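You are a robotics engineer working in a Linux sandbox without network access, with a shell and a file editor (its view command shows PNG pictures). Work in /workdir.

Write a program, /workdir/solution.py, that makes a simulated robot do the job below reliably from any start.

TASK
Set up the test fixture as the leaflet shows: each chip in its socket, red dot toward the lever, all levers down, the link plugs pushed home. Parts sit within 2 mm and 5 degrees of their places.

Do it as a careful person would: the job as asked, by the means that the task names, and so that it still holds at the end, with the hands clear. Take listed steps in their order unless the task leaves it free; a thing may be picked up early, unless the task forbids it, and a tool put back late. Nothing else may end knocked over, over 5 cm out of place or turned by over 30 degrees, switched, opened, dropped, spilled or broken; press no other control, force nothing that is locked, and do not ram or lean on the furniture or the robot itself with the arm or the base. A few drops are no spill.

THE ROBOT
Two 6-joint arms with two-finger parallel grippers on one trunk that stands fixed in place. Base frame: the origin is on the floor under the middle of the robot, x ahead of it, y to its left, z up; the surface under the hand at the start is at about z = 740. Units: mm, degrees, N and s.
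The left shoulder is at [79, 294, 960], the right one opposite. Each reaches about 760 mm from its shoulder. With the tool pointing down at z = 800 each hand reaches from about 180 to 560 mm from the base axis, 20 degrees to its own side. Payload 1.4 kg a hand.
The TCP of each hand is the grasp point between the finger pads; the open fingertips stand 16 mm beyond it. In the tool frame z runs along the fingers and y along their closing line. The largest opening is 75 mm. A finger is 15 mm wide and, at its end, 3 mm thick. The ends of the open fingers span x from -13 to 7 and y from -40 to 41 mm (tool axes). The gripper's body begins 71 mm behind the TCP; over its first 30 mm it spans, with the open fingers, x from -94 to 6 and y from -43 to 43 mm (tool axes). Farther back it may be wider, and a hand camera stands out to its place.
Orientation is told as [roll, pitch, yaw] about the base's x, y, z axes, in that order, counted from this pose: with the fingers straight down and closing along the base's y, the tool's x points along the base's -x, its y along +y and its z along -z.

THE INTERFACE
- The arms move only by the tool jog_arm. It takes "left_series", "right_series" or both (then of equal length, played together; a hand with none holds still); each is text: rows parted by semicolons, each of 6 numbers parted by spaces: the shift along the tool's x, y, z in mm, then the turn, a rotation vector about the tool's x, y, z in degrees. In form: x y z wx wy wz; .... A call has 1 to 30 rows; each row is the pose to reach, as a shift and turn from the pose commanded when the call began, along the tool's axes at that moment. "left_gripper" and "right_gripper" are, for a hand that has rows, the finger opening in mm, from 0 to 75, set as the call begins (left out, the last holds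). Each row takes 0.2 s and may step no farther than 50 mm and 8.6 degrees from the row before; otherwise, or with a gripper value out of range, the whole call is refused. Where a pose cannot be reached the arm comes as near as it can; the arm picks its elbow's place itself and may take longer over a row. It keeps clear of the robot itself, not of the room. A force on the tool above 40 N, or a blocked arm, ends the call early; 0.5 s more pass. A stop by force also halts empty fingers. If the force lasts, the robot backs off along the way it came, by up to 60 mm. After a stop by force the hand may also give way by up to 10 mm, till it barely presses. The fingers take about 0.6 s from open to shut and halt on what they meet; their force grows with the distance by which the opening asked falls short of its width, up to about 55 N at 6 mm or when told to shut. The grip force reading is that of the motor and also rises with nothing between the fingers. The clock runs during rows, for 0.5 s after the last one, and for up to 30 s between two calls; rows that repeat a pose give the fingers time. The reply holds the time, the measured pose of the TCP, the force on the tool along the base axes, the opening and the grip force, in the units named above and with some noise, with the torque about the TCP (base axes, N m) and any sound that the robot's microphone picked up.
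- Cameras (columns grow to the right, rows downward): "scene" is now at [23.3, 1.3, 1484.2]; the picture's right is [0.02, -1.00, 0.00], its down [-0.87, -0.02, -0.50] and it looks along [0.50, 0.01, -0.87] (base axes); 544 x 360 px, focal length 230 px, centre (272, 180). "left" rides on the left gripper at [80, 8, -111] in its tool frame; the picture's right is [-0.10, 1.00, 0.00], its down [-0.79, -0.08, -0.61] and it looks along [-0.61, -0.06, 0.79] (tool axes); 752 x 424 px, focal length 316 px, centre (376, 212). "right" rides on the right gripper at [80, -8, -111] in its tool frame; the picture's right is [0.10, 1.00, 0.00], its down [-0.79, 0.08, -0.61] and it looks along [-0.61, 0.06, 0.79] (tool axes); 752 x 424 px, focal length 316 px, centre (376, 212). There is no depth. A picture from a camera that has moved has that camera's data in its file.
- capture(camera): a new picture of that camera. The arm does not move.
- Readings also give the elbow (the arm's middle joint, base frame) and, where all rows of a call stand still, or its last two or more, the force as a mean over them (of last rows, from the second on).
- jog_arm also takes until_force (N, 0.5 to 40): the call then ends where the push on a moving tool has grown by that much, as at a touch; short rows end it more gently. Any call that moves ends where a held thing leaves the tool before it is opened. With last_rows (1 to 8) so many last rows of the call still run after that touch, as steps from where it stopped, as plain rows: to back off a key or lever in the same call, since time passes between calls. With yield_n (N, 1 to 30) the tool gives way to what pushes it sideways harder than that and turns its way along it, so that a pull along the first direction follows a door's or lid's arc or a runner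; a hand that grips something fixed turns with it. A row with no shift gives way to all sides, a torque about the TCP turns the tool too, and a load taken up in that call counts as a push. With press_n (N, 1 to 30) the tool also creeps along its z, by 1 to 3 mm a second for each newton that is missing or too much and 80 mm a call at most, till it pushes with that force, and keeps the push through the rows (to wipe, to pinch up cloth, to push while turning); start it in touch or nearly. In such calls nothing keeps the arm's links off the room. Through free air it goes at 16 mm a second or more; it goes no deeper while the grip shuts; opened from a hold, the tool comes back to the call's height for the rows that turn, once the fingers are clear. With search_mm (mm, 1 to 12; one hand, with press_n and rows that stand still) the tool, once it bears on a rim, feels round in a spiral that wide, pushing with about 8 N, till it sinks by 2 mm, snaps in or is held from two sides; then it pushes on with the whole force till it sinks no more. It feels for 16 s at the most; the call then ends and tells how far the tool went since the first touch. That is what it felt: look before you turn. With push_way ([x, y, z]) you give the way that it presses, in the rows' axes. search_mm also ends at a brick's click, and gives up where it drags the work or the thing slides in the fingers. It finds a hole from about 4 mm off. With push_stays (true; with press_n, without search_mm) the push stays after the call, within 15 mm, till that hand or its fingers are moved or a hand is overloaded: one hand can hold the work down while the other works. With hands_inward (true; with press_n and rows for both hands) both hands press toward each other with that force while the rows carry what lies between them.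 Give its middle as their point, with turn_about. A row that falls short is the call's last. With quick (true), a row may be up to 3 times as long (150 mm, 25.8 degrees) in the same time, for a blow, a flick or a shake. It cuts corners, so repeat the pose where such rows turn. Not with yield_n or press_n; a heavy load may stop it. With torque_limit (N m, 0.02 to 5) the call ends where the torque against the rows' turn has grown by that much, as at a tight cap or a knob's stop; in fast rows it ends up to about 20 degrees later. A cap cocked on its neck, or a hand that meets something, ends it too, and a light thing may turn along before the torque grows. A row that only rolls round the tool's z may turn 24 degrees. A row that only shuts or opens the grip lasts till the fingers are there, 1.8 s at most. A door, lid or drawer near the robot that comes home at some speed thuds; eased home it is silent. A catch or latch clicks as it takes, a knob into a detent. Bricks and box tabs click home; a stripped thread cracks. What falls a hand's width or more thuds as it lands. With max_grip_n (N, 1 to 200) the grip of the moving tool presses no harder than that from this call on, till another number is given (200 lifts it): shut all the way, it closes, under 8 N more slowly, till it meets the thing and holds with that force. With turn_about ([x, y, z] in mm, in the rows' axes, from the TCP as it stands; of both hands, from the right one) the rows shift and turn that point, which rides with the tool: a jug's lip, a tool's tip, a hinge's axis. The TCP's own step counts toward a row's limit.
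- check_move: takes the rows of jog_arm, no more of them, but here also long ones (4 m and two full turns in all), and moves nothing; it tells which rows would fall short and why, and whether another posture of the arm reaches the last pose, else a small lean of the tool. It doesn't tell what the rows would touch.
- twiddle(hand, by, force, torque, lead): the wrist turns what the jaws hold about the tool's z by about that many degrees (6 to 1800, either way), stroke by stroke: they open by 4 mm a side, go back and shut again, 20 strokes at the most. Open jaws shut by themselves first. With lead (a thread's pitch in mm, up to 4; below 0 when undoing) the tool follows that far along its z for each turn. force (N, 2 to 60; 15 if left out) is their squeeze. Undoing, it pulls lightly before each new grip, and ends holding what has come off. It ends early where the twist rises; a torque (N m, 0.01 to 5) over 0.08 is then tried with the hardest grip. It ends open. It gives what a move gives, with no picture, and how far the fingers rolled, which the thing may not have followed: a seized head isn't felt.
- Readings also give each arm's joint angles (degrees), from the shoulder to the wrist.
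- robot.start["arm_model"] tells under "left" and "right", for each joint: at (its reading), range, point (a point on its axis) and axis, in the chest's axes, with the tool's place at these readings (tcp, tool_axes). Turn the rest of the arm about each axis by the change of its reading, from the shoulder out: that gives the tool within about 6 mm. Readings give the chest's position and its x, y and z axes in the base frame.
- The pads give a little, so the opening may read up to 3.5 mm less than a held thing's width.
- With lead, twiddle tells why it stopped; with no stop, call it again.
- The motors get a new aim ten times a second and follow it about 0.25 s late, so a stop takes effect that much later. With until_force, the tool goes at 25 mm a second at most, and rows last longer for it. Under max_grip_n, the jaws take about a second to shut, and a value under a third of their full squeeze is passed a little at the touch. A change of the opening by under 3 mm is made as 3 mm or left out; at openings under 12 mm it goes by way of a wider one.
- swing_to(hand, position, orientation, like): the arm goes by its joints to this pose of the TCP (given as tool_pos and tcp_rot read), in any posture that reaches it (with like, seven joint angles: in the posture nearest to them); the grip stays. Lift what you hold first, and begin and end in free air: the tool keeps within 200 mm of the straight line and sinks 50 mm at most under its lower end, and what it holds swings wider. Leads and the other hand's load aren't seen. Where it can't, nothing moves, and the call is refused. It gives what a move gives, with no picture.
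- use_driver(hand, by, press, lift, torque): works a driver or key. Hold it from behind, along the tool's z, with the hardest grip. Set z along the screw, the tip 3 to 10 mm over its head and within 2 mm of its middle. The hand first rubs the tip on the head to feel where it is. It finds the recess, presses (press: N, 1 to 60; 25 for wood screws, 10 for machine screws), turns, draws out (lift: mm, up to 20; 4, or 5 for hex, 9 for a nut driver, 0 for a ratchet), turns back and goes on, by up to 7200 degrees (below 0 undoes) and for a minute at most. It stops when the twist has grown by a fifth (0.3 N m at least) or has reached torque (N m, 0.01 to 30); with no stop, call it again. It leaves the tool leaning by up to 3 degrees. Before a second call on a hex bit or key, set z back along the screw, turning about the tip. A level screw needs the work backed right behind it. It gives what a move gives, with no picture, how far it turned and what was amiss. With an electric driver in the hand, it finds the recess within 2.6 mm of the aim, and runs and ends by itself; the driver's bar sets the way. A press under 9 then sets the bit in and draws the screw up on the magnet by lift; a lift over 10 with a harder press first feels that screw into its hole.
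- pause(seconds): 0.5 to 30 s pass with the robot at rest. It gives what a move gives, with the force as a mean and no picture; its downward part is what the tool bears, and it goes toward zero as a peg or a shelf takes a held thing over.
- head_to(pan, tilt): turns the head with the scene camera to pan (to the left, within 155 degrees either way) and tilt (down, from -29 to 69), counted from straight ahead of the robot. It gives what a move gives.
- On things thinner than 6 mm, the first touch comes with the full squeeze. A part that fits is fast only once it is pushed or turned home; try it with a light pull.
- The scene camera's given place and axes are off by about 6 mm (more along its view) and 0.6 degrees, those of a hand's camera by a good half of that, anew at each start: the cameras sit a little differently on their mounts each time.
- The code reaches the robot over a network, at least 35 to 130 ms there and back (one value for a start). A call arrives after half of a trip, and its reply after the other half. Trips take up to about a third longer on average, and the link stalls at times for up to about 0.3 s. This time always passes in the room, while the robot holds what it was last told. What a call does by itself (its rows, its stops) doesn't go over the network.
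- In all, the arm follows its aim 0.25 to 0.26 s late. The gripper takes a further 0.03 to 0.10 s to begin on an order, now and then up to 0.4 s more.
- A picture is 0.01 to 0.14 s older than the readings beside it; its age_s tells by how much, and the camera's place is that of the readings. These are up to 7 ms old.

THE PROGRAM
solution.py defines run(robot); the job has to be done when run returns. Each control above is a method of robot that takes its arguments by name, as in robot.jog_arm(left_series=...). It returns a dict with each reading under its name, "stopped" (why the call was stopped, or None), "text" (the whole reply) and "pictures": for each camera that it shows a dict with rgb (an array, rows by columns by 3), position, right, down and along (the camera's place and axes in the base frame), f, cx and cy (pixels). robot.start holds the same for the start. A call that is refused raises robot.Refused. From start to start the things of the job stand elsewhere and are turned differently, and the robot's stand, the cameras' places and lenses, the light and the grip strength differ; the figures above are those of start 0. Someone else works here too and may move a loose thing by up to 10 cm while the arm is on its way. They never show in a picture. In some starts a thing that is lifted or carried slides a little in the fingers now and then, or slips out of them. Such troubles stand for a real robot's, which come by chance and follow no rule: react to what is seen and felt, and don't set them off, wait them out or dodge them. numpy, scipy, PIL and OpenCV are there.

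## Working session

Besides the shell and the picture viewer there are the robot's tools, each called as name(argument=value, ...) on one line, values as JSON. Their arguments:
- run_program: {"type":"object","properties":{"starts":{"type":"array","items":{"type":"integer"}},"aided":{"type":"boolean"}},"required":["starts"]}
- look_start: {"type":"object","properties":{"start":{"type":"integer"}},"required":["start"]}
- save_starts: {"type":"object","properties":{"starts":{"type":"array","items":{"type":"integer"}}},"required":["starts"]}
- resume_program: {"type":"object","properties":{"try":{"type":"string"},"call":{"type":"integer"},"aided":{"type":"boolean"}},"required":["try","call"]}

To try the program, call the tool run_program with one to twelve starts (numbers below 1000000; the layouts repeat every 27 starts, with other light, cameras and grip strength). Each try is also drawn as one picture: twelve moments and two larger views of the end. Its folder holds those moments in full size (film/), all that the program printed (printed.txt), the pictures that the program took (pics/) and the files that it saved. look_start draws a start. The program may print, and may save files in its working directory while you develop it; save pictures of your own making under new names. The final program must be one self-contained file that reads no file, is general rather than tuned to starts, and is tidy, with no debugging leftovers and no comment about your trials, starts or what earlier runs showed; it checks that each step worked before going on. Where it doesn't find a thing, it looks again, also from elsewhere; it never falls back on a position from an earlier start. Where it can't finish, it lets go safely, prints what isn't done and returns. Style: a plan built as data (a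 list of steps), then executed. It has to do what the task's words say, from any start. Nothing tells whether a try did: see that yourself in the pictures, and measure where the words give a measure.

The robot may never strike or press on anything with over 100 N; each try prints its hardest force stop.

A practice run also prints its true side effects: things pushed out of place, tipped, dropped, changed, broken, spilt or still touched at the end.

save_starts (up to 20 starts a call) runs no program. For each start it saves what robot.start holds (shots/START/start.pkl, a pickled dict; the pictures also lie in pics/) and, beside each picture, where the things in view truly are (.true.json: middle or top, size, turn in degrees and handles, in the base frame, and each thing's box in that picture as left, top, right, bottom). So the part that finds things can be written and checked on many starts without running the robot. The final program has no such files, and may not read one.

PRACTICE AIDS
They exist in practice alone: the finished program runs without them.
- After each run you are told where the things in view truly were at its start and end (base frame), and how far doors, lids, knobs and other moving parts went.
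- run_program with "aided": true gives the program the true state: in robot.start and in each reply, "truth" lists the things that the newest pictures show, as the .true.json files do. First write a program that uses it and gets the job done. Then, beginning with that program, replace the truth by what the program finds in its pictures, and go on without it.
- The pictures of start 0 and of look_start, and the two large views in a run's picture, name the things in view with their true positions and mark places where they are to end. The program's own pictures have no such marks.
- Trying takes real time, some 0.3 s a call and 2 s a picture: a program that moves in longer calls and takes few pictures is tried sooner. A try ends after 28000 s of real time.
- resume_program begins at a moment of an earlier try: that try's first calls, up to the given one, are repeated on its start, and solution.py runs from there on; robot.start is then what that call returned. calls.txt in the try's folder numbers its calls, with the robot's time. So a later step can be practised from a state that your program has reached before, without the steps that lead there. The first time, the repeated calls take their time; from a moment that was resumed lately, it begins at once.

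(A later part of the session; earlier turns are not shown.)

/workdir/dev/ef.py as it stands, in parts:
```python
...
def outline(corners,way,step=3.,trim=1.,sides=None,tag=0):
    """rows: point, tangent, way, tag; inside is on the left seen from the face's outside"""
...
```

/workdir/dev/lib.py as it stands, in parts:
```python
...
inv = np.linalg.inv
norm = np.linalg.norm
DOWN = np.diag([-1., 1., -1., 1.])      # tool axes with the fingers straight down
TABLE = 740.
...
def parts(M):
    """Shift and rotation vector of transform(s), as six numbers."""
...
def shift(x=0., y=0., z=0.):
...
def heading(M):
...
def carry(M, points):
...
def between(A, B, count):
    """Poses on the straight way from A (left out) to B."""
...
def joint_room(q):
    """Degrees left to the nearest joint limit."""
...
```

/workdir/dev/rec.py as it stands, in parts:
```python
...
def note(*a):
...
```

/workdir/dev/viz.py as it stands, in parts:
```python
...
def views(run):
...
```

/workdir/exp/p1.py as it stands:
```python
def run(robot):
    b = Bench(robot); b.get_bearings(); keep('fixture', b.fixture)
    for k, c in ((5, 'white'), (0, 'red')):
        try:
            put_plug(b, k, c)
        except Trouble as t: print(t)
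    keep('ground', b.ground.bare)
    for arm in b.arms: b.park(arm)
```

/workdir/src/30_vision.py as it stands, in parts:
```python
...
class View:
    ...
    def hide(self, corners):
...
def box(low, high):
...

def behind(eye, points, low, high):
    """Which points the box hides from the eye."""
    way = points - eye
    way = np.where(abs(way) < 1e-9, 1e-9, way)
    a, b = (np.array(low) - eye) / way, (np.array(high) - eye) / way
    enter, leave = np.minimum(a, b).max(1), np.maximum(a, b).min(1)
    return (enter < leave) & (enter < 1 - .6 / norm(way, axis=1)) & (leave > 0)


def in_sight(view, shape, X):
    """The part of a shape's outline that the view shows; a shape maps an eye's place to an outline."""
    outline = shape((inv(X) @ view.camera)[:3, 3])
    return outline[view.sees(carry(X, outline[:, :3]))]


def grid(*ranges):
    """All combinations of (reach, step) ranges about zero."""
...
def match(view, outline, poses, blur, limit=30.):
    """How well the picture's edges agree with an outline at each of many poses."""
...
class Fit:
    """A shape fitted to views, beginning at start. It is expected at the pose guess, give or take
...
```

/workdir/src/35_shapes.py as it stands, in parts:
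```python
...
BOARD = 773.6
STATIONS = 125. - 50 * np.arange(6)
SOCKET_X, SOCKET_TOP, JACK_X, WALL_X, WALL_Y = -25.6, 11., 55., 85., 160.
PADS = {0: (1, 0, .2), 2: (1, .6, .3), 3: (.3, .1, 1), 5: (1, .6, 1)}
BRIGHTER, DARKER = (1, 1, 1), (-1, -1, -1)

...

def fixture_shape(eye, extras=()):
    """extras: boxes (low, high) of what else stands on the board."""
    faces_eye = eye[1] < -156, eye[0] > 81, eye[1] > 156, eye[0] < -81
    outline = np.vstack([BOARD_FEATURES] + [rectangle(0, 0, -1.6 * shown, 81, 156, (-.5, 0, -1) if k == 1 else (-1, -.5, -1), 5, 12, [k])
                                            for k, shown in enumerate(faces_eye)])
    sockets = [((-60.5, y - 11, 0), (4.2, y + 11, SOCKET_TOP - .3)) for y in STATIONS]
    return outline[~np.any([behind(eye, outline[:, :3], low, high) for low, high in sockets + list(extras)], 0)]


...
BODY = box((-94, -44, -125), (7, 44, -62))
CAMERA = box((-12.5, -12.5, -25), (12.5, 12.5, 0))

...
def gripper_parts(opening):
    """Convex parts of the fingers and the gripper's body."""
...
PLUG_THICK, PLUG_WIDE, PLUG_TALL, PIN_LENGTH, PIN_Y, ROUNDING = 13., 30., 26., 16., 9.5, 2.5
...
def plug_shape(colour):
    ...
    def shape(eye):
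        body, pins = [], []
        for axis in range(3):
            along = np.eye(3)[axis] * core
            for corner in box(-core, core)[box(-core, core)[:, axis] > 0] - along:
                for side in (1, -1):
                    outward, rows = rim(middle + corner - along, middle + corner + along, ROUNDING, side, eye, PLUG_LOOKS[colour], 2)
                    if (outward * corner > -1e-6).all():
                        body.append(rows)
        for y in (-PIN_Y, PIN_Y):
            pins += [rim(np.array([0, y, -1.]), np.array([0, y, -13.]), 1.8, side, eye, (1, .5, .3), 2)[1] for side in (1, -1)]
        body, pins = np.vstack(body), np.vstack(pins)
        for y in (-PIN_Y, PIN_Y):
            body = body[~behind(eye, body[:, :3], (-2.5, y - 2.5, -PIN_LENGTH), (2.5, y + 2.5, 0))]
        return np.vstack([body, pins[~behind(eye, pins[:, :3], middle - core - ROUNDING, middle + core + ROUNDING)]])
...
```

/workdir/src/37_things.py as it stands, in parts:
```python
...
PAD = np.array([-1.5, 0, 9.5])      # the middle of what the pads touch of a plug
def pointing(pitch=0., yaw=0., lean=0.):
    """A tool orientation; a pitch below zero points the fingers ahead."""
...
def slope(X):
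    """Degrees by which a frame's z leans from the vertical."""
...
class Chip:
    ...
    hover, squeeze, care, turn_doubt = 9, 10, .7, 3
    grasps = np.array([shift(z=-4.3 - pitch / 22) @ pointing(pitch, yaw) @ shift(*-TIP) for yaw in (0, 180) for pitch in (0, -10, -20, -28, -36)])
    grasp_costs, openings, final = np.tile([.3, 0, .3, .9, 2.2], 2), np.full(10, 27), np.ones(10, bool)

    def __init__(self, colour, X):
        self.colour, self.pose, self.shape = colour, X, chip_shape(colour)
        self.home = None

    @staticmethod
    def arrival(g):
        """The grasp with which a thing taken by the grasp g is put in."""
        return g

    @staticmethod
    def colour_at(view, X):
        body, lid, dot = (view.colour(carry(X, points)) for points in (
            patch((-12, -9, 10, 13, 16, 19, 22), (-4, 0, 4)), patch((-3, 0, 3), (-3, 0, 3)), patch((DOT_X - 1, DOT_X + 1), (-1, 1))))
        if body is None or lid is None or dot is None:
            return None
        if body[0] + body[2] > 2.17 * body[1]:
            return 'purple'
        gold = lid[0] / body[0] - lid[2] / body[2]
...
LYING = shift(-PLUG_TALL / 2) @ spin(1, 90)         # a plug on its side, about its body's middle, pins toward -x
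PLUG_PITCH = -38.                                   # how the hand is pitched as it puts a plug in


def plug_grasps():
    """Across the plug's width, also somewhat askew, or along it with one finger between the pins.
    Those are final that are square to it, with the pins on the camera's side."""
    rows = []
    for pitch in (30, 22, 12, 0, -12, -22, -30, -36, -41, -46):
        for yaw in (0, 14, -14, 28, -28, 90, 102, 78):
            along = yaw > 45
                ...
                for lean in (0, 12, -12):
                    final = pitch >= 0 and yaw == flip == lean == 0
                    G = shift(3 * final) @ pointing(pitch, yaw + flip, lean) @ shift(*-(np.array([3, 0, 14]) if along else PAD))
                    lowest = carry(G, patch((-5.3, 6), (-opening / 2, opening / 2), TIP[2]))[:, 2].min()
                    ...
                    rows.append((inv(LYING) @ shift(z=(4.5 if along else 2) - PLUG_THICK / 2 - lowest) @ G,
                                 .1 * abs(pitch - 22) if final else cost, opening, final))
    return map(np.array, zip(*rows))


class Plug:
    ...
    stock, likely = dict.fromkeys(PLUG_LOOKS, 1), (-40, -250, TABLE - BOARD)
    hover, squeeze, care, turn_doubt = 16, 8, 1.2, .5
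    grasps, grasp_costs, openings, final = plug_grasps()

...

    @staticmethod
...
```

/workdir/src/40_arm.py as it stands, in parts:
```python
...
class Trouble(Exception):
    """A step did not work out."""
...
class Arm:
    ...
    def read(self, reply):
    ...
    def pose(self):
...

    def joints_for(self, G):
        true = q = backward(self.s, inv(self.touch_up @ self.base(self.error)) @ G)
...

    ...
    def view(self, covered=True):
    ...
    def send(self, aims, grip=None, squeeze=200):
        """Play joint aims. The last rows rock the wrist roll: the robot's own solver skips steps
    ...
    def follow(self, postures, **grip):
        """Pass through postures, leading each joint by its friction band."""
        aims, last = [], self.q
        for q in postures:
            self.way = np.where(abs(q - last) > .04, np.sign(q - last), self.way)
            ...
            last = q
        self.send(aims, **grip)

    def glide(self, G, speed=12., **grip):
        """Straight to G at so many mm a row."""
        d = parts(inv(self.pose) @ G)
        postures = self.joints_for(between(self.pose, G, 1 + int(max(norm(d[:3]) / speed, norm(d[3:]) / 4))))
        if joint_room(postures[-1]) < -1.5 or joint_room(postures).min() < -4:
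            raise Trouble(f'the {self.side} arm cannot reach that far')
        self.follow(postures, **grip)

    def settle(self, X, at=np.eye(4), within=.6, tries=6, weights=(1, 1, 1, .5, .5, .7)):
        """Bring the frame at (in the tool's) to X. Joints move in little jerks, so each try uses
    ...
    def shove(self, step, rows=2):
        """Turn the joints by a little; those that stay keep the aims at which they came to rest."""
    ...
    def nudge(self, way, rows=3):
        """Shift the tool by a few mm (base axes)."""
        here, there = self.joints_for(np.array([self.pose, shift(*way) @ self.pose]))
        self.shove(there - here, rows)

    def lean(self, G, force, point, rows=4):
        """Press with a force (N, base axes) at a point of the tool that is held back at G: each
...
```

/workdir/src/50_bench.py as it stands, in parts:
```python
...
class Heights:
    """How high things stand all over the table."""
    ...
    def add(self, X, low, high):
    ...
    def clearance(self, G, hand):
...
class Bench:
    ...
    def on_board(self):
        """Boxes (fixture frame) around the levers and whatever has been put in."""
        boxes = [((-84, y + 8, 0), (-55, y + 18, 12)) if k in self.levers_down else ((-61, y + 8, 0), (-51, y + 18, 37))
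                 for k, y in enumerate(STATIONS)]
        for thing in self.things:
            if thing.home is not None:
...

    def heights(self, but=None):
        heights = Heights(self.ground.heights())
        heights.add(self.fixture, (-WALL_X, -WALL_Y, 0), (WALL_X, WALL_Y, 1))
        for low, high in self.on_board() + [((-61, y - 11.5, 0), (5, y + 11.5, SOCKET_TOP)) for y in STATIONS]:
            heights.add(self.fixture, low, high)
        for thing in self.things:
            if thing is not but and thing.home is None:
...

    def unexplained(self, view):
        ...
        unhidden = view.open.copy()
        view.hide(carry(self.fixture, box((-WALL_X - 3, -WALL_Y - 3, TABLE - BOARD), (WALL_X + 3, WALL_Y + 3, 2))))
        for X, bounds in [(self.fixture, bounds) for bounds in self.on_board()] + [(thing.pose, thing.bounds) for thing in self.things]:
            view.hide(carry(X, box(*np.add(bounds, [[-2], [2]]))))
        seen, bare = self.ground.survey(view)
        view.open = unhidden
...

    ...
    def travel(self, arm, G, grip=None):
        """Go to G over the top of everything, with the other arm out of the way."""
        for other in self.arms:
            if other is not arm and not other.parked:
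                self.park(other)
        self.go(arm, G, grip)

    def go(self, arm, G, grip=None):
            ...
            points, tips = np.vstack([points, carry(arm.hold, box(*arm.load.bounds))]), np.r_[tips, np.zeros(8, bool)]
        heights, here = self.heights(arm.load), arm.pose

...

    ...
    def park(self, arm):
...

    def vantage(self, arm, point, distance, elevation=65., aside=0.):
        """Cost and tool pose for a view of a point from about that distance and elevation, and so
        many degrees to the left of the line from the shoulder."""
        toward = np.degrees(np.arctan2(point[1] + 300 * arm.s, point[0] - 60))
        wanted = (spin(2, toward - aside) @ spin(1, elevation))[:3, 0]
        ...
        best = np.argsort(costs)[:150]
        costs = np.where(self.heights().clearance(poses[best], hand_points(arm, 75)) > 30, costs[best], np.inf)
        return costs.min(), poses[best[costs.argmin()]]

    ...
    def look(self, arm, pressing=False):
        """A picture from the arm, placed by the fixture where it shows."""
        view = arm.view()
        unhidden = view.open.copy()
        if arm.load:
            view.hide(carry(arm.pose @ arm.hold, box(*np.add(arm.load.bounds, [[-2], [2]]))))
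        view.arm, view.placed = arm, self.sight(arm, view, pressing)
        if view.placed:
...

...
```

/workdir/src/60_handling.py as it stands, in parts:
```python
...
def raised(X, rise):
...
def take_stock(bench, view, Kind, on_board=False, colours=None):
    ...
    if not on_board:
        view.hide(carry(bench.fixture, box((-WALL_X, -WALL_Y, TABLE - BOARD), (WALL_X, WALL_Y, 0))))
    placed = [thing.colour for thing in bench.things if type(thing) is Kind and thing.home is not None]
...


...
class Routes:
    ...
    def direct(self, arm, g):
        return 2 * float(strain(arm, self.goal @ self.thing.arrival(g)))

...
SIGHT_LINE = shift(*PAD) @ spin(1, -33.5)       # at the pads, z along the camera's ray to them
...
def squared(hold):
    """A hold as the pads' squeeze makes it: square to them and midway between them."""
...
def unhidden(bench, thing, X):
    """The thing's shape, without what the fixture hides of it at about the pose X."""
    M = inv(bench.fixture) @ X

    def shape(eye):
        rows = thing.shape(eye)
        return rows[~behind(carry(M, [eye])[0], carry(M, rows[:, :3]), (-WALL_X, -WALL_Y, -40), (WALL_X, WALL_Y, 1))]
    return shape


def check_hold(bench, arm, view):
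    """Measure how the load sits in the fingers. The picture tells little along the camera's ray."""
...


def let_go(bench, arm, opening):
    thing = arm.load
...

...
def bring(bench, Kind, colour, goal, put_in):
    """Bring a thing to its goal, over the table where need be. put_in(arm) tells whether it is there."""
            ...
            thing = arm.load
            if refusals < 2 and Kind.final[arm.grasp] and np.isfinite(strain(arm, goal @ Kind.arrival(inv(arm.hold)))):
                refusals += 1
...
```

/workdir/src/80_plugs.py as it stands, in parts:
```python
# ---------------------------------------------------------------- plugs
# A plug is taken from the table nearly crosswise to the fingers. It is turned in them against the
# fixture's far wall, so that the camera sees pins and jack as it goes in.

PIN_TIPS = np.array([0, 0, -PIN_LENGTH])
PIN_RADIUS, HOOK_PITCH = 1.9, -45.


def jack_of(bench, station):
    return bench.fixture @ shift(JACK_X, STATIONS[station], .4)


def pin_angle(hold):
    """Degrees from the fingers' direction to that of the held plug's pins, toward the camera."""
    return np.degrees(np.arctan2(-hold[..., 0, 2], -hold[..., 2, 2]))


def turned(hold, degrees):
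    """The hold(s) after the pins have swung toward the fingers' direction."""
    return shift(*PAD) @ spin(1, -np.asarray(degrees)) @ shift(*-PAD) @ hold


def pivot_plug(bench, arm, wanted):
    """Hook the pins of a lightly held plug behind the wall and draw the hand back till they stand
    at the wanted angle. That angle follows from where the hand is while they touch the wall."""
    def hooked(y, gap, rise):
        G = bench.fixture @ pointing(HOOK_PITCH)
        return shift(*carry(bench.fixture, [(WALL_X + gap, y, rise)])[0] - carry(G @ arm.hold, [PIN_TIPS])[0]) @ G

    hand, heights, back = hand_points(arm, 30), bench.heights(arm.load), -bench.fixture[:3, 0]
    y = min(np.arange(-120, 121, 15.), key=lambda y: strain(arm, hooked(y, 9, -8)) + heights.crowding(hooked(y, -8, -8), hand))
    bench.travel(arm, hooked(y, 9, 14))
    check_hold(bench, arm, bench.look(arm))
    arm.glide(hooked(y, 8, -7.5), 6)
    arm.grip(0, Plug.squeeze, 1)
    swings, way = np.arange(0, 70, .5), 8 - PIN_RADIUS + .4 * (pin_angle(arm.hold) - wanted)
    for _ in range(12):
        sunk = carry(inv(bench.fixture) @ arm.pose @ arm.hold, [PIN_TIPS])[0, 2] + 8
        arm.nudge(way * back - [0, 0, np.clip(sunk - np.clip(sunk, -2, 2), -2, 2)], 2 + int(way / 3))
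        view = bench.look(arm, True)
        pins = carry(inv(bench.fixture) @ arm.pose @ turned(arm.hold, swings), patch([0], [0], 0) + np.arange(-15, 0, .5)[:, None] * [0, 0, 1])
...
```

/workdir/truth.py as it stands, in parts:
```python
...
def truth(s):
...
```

View /workdir/v/a.png

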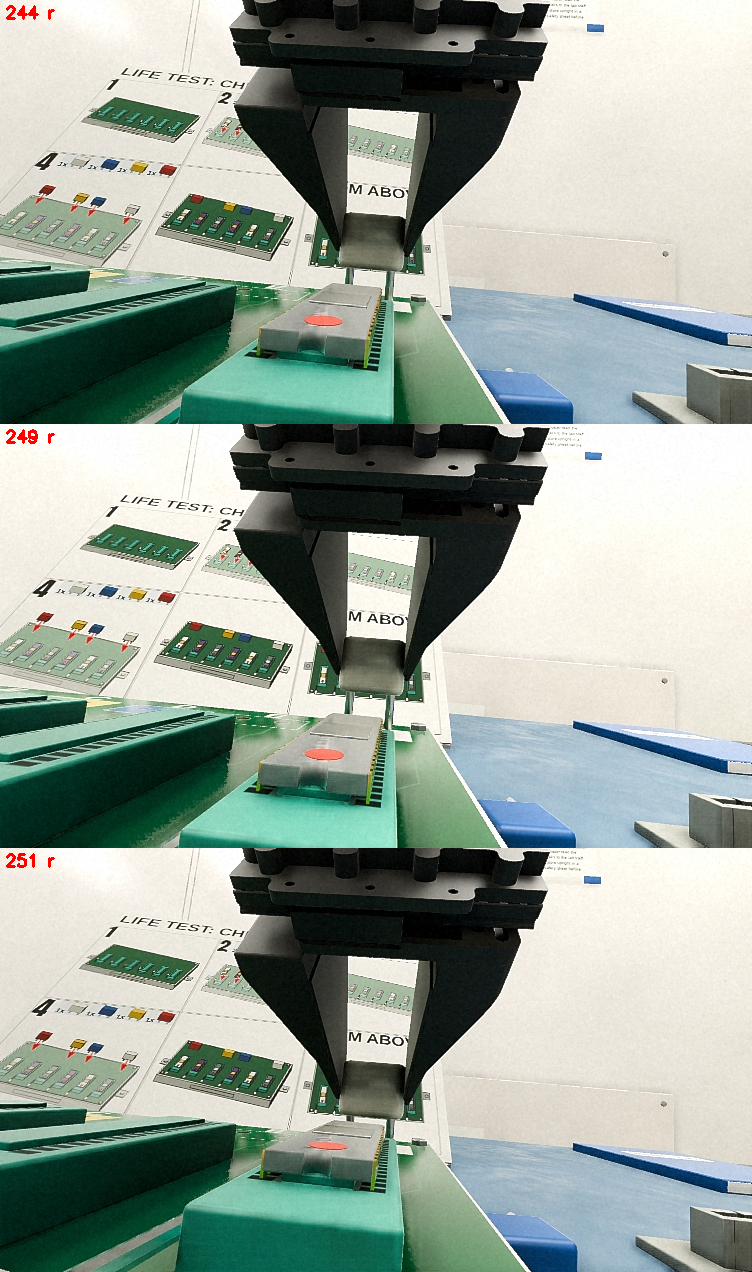

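```bash
cd /workdir
python3 - <<'EOF'
import re
def sub(f,a,b,cnt=1):
    s=open(f).read(); assert a in s,(f,a); open(f,'w').write(s.replace(a,b,cnt))
f='src/37_things.py'
sub(f,'''    @staticmethod
    def arrival(g):
        """The grasp with which a thing taken by the grasp g is put in."""
        return g

''','')
sub(f,'''    @staticmethod
    def arrival(g):
        return shift(z=16) @ pointing(PLUG_PITCH) @ shift(*-PAD)

''','')
sub(f,'''PLUG_PITCH = -38.                                   # how the hand is pitched as it puts a plug in
''','')
sub(f,'''    Those are final that are square to it, with the pins on the camera's side."""''','''    Only one is final: with any other the hand could not hold the plug upright over its jack."""''')
sub(f,"final = pitch >= 0 and yaw == flip == lean == 0","final = pitch == 30 and yaw == flip == lean == 0")
sub(f,"G = shift(3 * final) @","G = shift(4 * final) @")
sub(f,'''G,
                                 .1 * abs(pitch - 22) if final else cost, opening, final))''','''G, cost, opening, final))''')
sub(f,"16, 8, 1.2, .5","16, 40, 1.2, .5")

f='src/40_arm.py'
sub(f,'''        aims, last = [], self.q
        for q in postures:''','''        if joint_room(postures[-1]) < -1.5 or joint_room(postures).min() < -4:
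            raise Trouble(f'the {self.side} arm cannot reach that far')
        aims, last = [], self.q
        for q in postures:''')
sub(f,'''        self.send(aims, **grip)

''','''        self.send(aims, **grip)
        if abs(self.q - last).max() > 10:
            self.lost_track = True
            raise Trouble(f'the {self.side} arm has not followed')

''')
sub(f,'''        postures = self.joints_for(between(self.pose, G, 1 + int(max(norm(d[:3]) / speed, norm(d[3:]) / 4))))
        if joint_room(postures[-1]) < -1.5 or joint_room(postures).min() < -4:
            raise Trouble(f'the {self.side} arm cannot reach that far')
        self.follow(postures, **grip)
''','''        self.follow(self.joints_for(between(self.pose, G, 1 + int(max(norm(d[:3]) / speed, norm(d[3:]) / 4)))), **grip)
''')
sub(f,'''        self.shove(there - here, rows)
''','''        if abs(there - here).max() > 15:
            raise Trouble(f'the {self.side} arm cannot reach that far')
        self.shove(there - here, rows)
''')

f='src/35_shapes.py'
sub(f,'''def fixture_shape(eye, extras=()):
    """extras: boxes (low, high) of what else stands on the board."""''','''def fixture_shape(eye, boxes=SOCKETS):
    """boxes: what stands on the board."""''')
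sub(f,'''    sockets = [((-60.5, y - 11, 0), (4.2, y + 11, SOCKET_TOP - .3)) for y in STATIONS]
''','')
sub(f,"for low, high in sockets + list(extras)]","for low, high in boxes]")
sub(f,'''BRIGHTER, DARKER''','''BASE = (-WALL_X, -WALL_Y, TABLE - BOARD), (WALL_X, WALL_Y, 0)       # a box: its low and its high corner
SOCKETS = [((-60.5, y - 11, 0), (4.2, y + 11, SOCKET_TOP - .3)) for y in STATIONS]
BRIGHTER, DARKER''')
sub(f,'''CAMERA = box(''','''HAND = (-100, -70, -260), (95, 70, 16)      # with the wrist, the camera and some room
CAMERA = box(''')

f='src/50_bench.py'
sub(f,'''        """Boxes (fixture frame) around the levers and whatever has been put in."""
        boxes = [((-84, y + 8, 0), (-55, y + 18, 12)) if k in self.levers_down else ((-61, y + 8, 0), (-51, y + 18, 37))
                 for k, y in enumerate(STATIONS)]
''','''        """Boxes (fixture frame) around the sockets, the levers and whatever has been put in."""
        boxes = SOCKETS + [((-84, y + 8, 0), (-55, y + 18, 12)) if k in self.levers_down else ((-61, y + 8, 0), (-51, y + 18, 37))
                           for k, y in enumerate(STATIONS)]
''')
sub(f,'''    def heights(self, but=None):
        heights = Heights(self.ground.heights())
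        heights.add(self.fixture, (-WALL_X, -WALL_Y, 0), (WALL_X, WALL_Y, 1))
        for low, high in self.on_board() + [((-61, y - 11.5, 0), (5, y + 11.5, SOCKET_TOP)) for y in STATIONS]:
            heights.add(self.fixture, low, high)
''','''    def other(self, arm):
        return self.arms[arm is self.arms[0]]

    def heights(self, but=None, beside=None):
        """All that stands about but one thing, and the hand of the arm that stays beside it."""
        heights = Heights(self.ground.heights())
        for bounds in [BASE] + self.on_board():
            heights.add(self.fixture, *bounds)
        if beside and not beside.parked:
            heights.add(beside.pose, *HAND)
''')
sub(f,'''        view.hide(carry(self.fixture, box((-WALL_X - 3, -WALL_Y - 3, TABLE - BOARD), (WALL_X + 3, WALL_Y + 3, 2))))
        for X, bounds in [(self.fixture, bounds) for bounds in self.on_board()] + [(thing.pose, thing.bounds) for thing in self.things]:
            view.hide(carry(X, box(*np.add(bounds, [[-2], [2]]))))
''','''        for X, bounds in [(self.fixture, bounds) for bounds in [BASE] + self.on_board()] + [(thing.pose, thing.bounds) for thing in self.things]:
            view.hide(carry(X, box(*np.add(bounds, [[-2.5], [2.5]]))))
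''')
sub(f,'''        for other in self.arms:
            if other is not arm and not other.parked:
                self.park(other)
        self.go(arm, G, grip)''','''        if not self.other(arm).parked:
            self.park(self.other(arm))
        self.go(arm, G, grip)''')
sub(f,"heights, here = self.heights(arm.load), arm.pose","heights, here = self.heights(arm.load, self.other(arm)), arm.pose")
sub(f,"def vantage(self, arm, point, distance, elevation=65., aside=0.):","def vantage(self, arm, point, distance, elevation=65., aside=0., beside=None):")
sub(f,"self.heights().clearance(poses[best]","self.heights(None, beside).clearance(poses[best]")
sub(f,"toward = np.degrees(np.arctan2(point[1] + 300 * arm.s, point[0] - 60))","toward = arm.bearing(point)")
sub(f,'''        view = arm.view()
        unhidden = view.open.copy()
        if arm.load:
            view.hide(carry(arm.pose @ arm.hold, box(*np.add(arm.load.bounds, [[-2], [2]]))))
''','''        view, other = arm.view(), self.other(arm)
        if not other.parked and other.load:
            for part in gripper_parts(other.opening) + [carry(other.mount, CAMERA)]:
                view.hide(carry(other.pose, part))
        unhidden = view.open.copy()
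        for holder in self.arms:
            if holder.load and not holder.parked:
                view.hide(carry(holder.pose @ holder.hold, box(*np.add(holder.load.bounds, [[-2], [2]]))))
''')
sub('src/40_arm.py','''    def joints_for(self, G):''','''    def bearing(self, point):
        """The direction in which a point lies from the shoulder."""
        return np.degrees(np.arctan2(point[1] + 300 * self.s, point[0] - 60))

    def joints_for(self, G):''')

f='src/60_handling.py'
sub(f,"view.hide(carry(bench.fixture, box((-WALL_X, -WALL_Y, TABLE - BOARD), (WALL_X, WALL_Y, 0))))","view.hide(carry(bench.fixture, box(*BASE)))")
sub(f,"self.goal @ self.thing.arrival(g)","self.goal @ g")
sub(f,"goal @ Kind.arrival(inv(arm.hold))","goal @ inv(arm.hold)")
sub(f,'''    M = inv(bench.fixture) @ X

    def shape(eye):
        rows = thing.shape(eye)
        return rows[~behind(carry(M, [eye])[0], carry(M, rows[:, :3]), (-WALL_X, -WALL_Y, -40), (WALL_X, WALL_Y, 1))]
''','''    M, boxes = inv(bench.fixture) @ X, [BASE] + bench.on_board()

    def shape(eye):
        rows = thing.shape(eye)
        return rows[~behind(carry(M, [eye])[0], carry(M, rows[:, :3]), boxes)]
''')
s=open(f).read(); a=s.index('def check_hold'); b=s.index('def let_go')
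s=s[:a]+'''def check_hold(bench, arm, *views):
    """Measure how the load sits in the fingers. The hand's own picture, which comes first, tells
    little along the camera's ray; a second one from the side makes up for that."""
    thing, G = arm.load, arm.pose
    if arm.opening < .55 * thing.width:
        raise Trouble(f'the {thing.colour} {thing.kind} is not in the hand')
    square = abs(arm.opening - thing.width + 1) < 2.2 and abs(arm.hold[1, 1]) > .7
    guess, about = G @ (squared(arm.hold) if square else arm.hold), G @ SIGHT_LINE
    along, turn = (3, 4) if views[1:] else (.4, thing.turn_doubt)
    doubt, shape = (3, .7, along, 1, turn, 1) if square else (4, 3, 3, 6, 6, 6), unhidden(bench, thing, guess)
    fit = Fit(views, shape, guess, doubt, about)
    if fit.share < .65:
        tries = grid((10, 2), (2 * int(along), 2), (9 * int(turn), 4.5))
        poses = about @ pose(tries[:, [0, 0, 1]] * [1, 0, 1], tries[:, 2:] * [0, 1, 0]) @ inv(about) @ guess
        scores = sum(match(view, rows, poses, 1.2) for view in views for rows in [in_sight(view, shape, guess)] if len(rows))
        slid = poses[(scores - .15 * norm(tries * [1, 1, .3], axis=1)).argmax()]
        other = Fit(views, unhidden(bench, thing, slid), slid, doubt, about, reaches=(5, 4, 3, 2))
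        fit = other if other.share > .7 and other.count > 1.2 * fit.count else fit
    note('  hold', fit.share, fit.count, parts(inv(about) @ fit.pose @ inv(guess) @ about), arm.opening, 'pad', carry(inv(fit.pose) @ G, [PAD])[0], slope(inv(fit.pose) @ G @ DOWN))  #dev
    arm.hold = inv(G) @ (fit.pose if fit.share > .45 else guess)
    thing.pose = G @ arm.hold


'''+s[b:]
open(f,'w').write(s)

f='src/30_vision.py'
s=open(f).read(); a=s.index('def behind'); b=s.index('def in_sight')
s=s[:a]+'''def behind(eye, points, boxes):
    """Which points are hidden from the eye by any of the boxes (each a low and a high corner)."""
    way = points - eye
    way = np.where(abs(way) < 1e-9, 1e-9, way)
    crossings = (np.array(boxes, float)[:, :, None] - eye) / way
    enter, leave = crossings.min(1).max(2), crossings.max(1).min(2)
    return ((enter < leave) & (enter < 1 - .6 / norm(way, axis=1)) & (leave > 0)).any(0)


'''+s[b:]
open(f,'w').write(s)
f='src/35_shapes.py'
sub(f,"outline[~np.any([behind(eye, outline[:, :3], low, high) for low, high in boxes], 0)]","outline[~behind(eye, outline[:, :3], boxes)]")
sub(f,'''        for y in (-PIN_Y, PIN_Y):
            body = body[~behind(eye, body[:, :3], (-2.5, y - 2.5, -PIN_LENGTH), (2.5, y + 2.5, 0))]
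        return np.vstack([body, pins[~behind(eye, pins[:, :3], middle - core - ROUNDING, middle + core + ROUNDING)]])''','''        return np.vstack([body[~behind(eye, body[:, :3], [((-2.5, y - 2.5, -PIN_LENGTH), (2.5, y + 2.5, 0)) for y in (-PIN_Y, PIN_Y)])],
                          pins[~behind(eye, pins[:, :3], [(middle - core - ROUNDING, middle + core + ROUNDING)])]])''')

open('src/80_plugs.py','w').write('''# ---------------------------------------------------------------- plugs
# A hand that holds a plug upright has its camera level with the board, so it cannot tell how far
# ahead the pins are. The other hand's camera watches from the side.

PIN_TIPS = shift(z=-PIN_LENGTH)


def jack_of(bench, station):
    return bench.fixture @ shift(JACK_X, STATIONS[station], .4)


def watch(bench, arm, point):
    """Bring the other hand's camera to where it sees a point from the side; gives that arm."""
    watcher = bench.other(arm)
    aside = watcher.bearing(point) - heading(bench.fixture) - 65 * watcher.s
    cost, G = bench.vantage(watcher, point, 240, 28, aside, arm)
    note('  watch', cost, G[:3, 3])  #dev
    if not np.isfinite(cost):
        raise Trouble(f'the {watcher.side} camera gets no view of the jack')
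    bench.go(watcher, G, 75)
    return watcher


def pins_from(bench, arm, jack, pressing=False):
    """Measure with both cameras where the tips of the held plug's pins are, counted from the jack."""
    check_hold(bench, arm, bench.look(arm, pressing), bench.look(bench.other(arm)))
    return parts(inv(jack) @ arm.load.pose @ PIN_TIPS)


def bear_down(arm, jack, height, force):
    """Press on the held plug, whose pins' tips are that high in the jack."""
    arm.lean(raised(jack, height) @ inv(arm.hold @ PIN_TIPS), np.array([0, 0, -force]), carry(arm.hold, [(0, 0, 16)])[0], 4)


def find_holes(bench, arm, jack):
    """Lower the pins into the mouths of the jack's holes; tells whether they are in."""
    for ahead in (0, 0, 1, -1):
        over = jack @ shift(ahead, 0, 2.5)
        arm.glide(over @ inv(arm.hold @ PIN_TIPS), 5)
        for _ in range(4):
            miss = pins_from(bench, arm, over)
            note('  over', miss)  #dev
            if (abs(miss) < [.7, .55, 1.5, 2, 4, 1.5]).all():
                break
            arm.settle(over, arm.hold @ PIN_TIPS, .45, 4, (1, 1, .4, .3, .15, .3))
        arm.nudge((0, 0, -miss[2] - 7), 5)
        miss = pins_from(bench, arm, jack, True)
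        note('  touch', miss, arm.force)  #dev
        if norm(miss[:2]) < 2:
            bear_down(arm, jack, miss[2], 5)
            miss = pins_from(bench, arm, jack, True)
            note('  borne', miss, arm.force)  #dev
            if miss[2] < -2 and norm(miss[:2]) < 2:
                return True
        arm.glide(raised(arm.pose, 7), 3)
    return False


def push_home(bench, arm, jack):
    """Bear straight down on a held plug whose pins are in the holes, harder and harder."""
    height = -3.
    for force in (12, 20, 27, 31, 33):
        bear_down(arm, jack, height, force)
        miss = pins_from(bench, arm, jack, True)
        note('  push', force, miss, arm.force)  #dev
        if max(height, miss[2]) < 1.2 - PIN_LENGTH or norm(miss[:2]) > 3:
            break
        height = max(miss[2], -PIN_LENGTH)
    arm.lean(arm.pose, np.zeros(3), PAD, 4)


def insert_plug(bench, arm, station):
    plug, jack = arm.load, jack_of(bench, station)
    bench.travel(arm, raised(jack, 20) @ inv(arm.hold @ PIN_TIPS))
    watcher = watch(bench, arm, raised(jack, 12)[:3, 3])
    note('  high', pins_from(bench, arm, jack))
    if not find_holes(bench, arm, jack):
        return False
    push_home(bench, arm, jack)
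    let_go(bench, arm, 40)
    fit = Fit([bench.look(watcher)], unhidden(bench, plug, plug.pose), raised(jack, (inv(jack) @ plug.pose)[2, 3]), (.3, .5, 5, 1, 1, 1))
    note('  home', fit.share, fit.count, parts(inv(jack) @ fit.pose))  #dev
    plug.home, plug.pose = station, fit.pose
    return True


def put_plug(bench, station, colour):
    bring(bench, Plug, colour, jack_of(bench, station), lambda arm: insert_plug(bench, arm, station))


''')
EOF
python3 build.py exp/p1.py; cat dev/layout.py truth.py; grep -rn "behind(" src | cut -c1-120
```

```text
built 1693 lines
import sys; sys.path.insert(0,'/workdir/dev'); sys.path.insert(0,'/workdir')
from lib import *
from truth import truth
NUM='one two three four five six'.split()
def fixture_of(s):
    L=[t for t in truth(s) if 'lever' in t['name']]
    if not L: return None
    ax=np.array(L[0]['axis']); yaw=np.degrees(np.arctan2(ax[0],-ax[1])); R=spin(2,yaw)[:3,:3]
    c=np.mean([np.array(t['pivot'])-R@[-56,138.5-50*NUM.index(t['name'].split()[1]),7.5] for t in L],0)
    return level(c[0],c[1],773.6,yaw)
if __name__=='__main__':
    from mont import mont
    ims=[]; k=.3
    for s in range(27):
        im=np.full((270,440,3),255,np.uint8); px=lambda P:np.c_[220-P[:,1]*k,275-P[:,0]*k].astype(np.int32)
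        def box(M,a,b,col,fill=False,off=0):
            P=px(carry(M,[(-a,-b+off,0),(a,-b+off,0),(a,b+off,0),(-a,b+off,0)])); cv2.fillPoly(im,[P],col) if fill else cv2.polylines(im,[P],True,col,1)
        for y in (300,-300): cv2.circle(im,tuple(px(np.array([[60,y]]))[0].tolist()),int(560*k),(220,220,220),1)
        F=fixture_of(s)
        if F is not None: box(F,84,160,(0,140,0))
        for t in truth(s):
            if 'size' not in t: continue
            M=level(*t['centre'],t['yaw']); a,b,c=np.array(t['size'])/2
            if 'link' in t['name']:
                col={'red':(0,0,255),'yellow':(0,200,230),'blue':(255,0,0),'white':(120,120,120)}[t['name'].split()[0]]
                box(M,15,13,col,True,-8); box(M,9.5,8,col,False,13)
            elif 'chip rest'==t['name']: box(M,a,b,(0,0,0))
            elif 'holder' in t['name']: box(M,a,b,(150,100,150)); 
            elif 'chip' not in t['name']: box(M,a,b,(200,200,0)); print(s,t['name'],t['centre'],t['yaw'],None if F is None else (inv(F)@M)[:2,3])
        ims.append(im)
    mont(ims,'v/a.png',4)
import json, pickle
def truth(s):
    out={}
    for c in ['scene','right','left']:
        d=json.load(open(f'/workdir/shots/{s}/pics/000_{c}.true.json'))
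        for t in d['things']:
            out[(t['name'],tuple(t['centre']))]=t
    return list(out.values())
src/30_vision.py:98:def behind(eye, points, boxes):
src/60_handling.py:191:        return rows[~behind(carry(M, [eye])[0], carry(M, rows[:, :3]), boxes)]
src/35_shapes.py:32:    return outline[~behind(eye, outline[:, :3], boxes)]
src/35_shapes.py:105:        return np.vstack([body[~behind(eye, body[:, :3], [((-2.5, y - 2.5, -PIN_LENGTH), (2.5, y + 
src/35_shapes.py:106:                          pins[~behind(eye, pins[:, :3], [(middle - core - ROUNDING, middle + core 
```

```bash
cd /workdir && python3 -c "
from truth import truth
for t in truth(2):
    if 'lever' not in t['name']: print({k:v for k,v in t.items() if k!='box'})
" | cut -c1-220; python3 dev/layout.py | cut -c1-120 | head -40
```

```text
{'name': 'white chip', 'centre': [552.0, 134.0, 755.0], 'size': [16.0, 51.0, 8.0], 'yaw': -73.0, 'tilt': 0, 'foot_top_z': [751.0, 759.0]}
{'name': 'purple chip', 'centre': [461.0, 157.0, 755.0], 'size': [16.0, 51.0, 8.0], 'yaw': 107.0, 'tilt': 0, 'foot_top_z': [751.0, 759.0]}
{'name': 'grey chip', 'centre': [566.0, 88.0, 755.0], 'size': [16.0, 51.0, 8.0], 'yaw': -73.0, 'tilt': 0, 'foot_top_z': [751.0, 759.0]}
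{'name': 'purple chip', 'centre': [489.0, 65.0, 755.0], 'size': [16.0, 51.0, 8.0], 'yaw': -73.0, 'tilt': 0, 'foot_top_z': [751.0, 759.0]}
{'name': 'white chip', 'centre': [475.0, 111.0, 755.0], 'size': [16.0, 51.0, 8.0], 'yaw': 107.0, 'tilt': 0, 'foot_top_z': [751.0, 759.0]}
{'name': 'grey chip', 'centre': [538.0, 180.0, 755.0], 'size': [16.0, 51.0, 8.0], 'yaw': -73.0, 'tilt': 0, 'foot_top_z': [751.0, 759.0]}
{'name': 'red link plug', 'centre': [345.0, -515.0, 747.0], 'size': [30.0, 13.0, 42.0], 'yaw': -30.0, 'tilt': 91, 'foot_top_z': [740.0, 754.0]}
{'name': 'yellow link plug', 'centre': [462.0, -392.0, 746.0], 'size': [30.0, 13.0, 42.0], 'yaw': -166.0, 'tilt': 90, 'foot_top_z': [740.0, 753.0]}
{'name': 'blue link plug', 'centre': [522.0, -603.0, 746.0], 'size': [30.0, 13.0, 42.0], 'yaw': -27.0, 'tilt': 90, 'foot_top_z': [740.0, 753.0]}
{'name': 'white link plug', 'centre': [396.0, -122.0, 746.0], 'size': [30.0, 13.0, 42.0], 'yaw': -109.0, 'tilt': 90, 'foot_top_z': [740.0, 753.0]}
{'name': 'plug holder', 'centre': [414.0, -475.0, 751.0], 'size': [60.0, 170.0, 23.0], 'yaw': -96.0, 'tilt': 0, 'foot_top_z': [740.0, 763.0]}
25 leaflet [689.0, 461.0, 873.0] -57.0 [303.21 -91.15]
```

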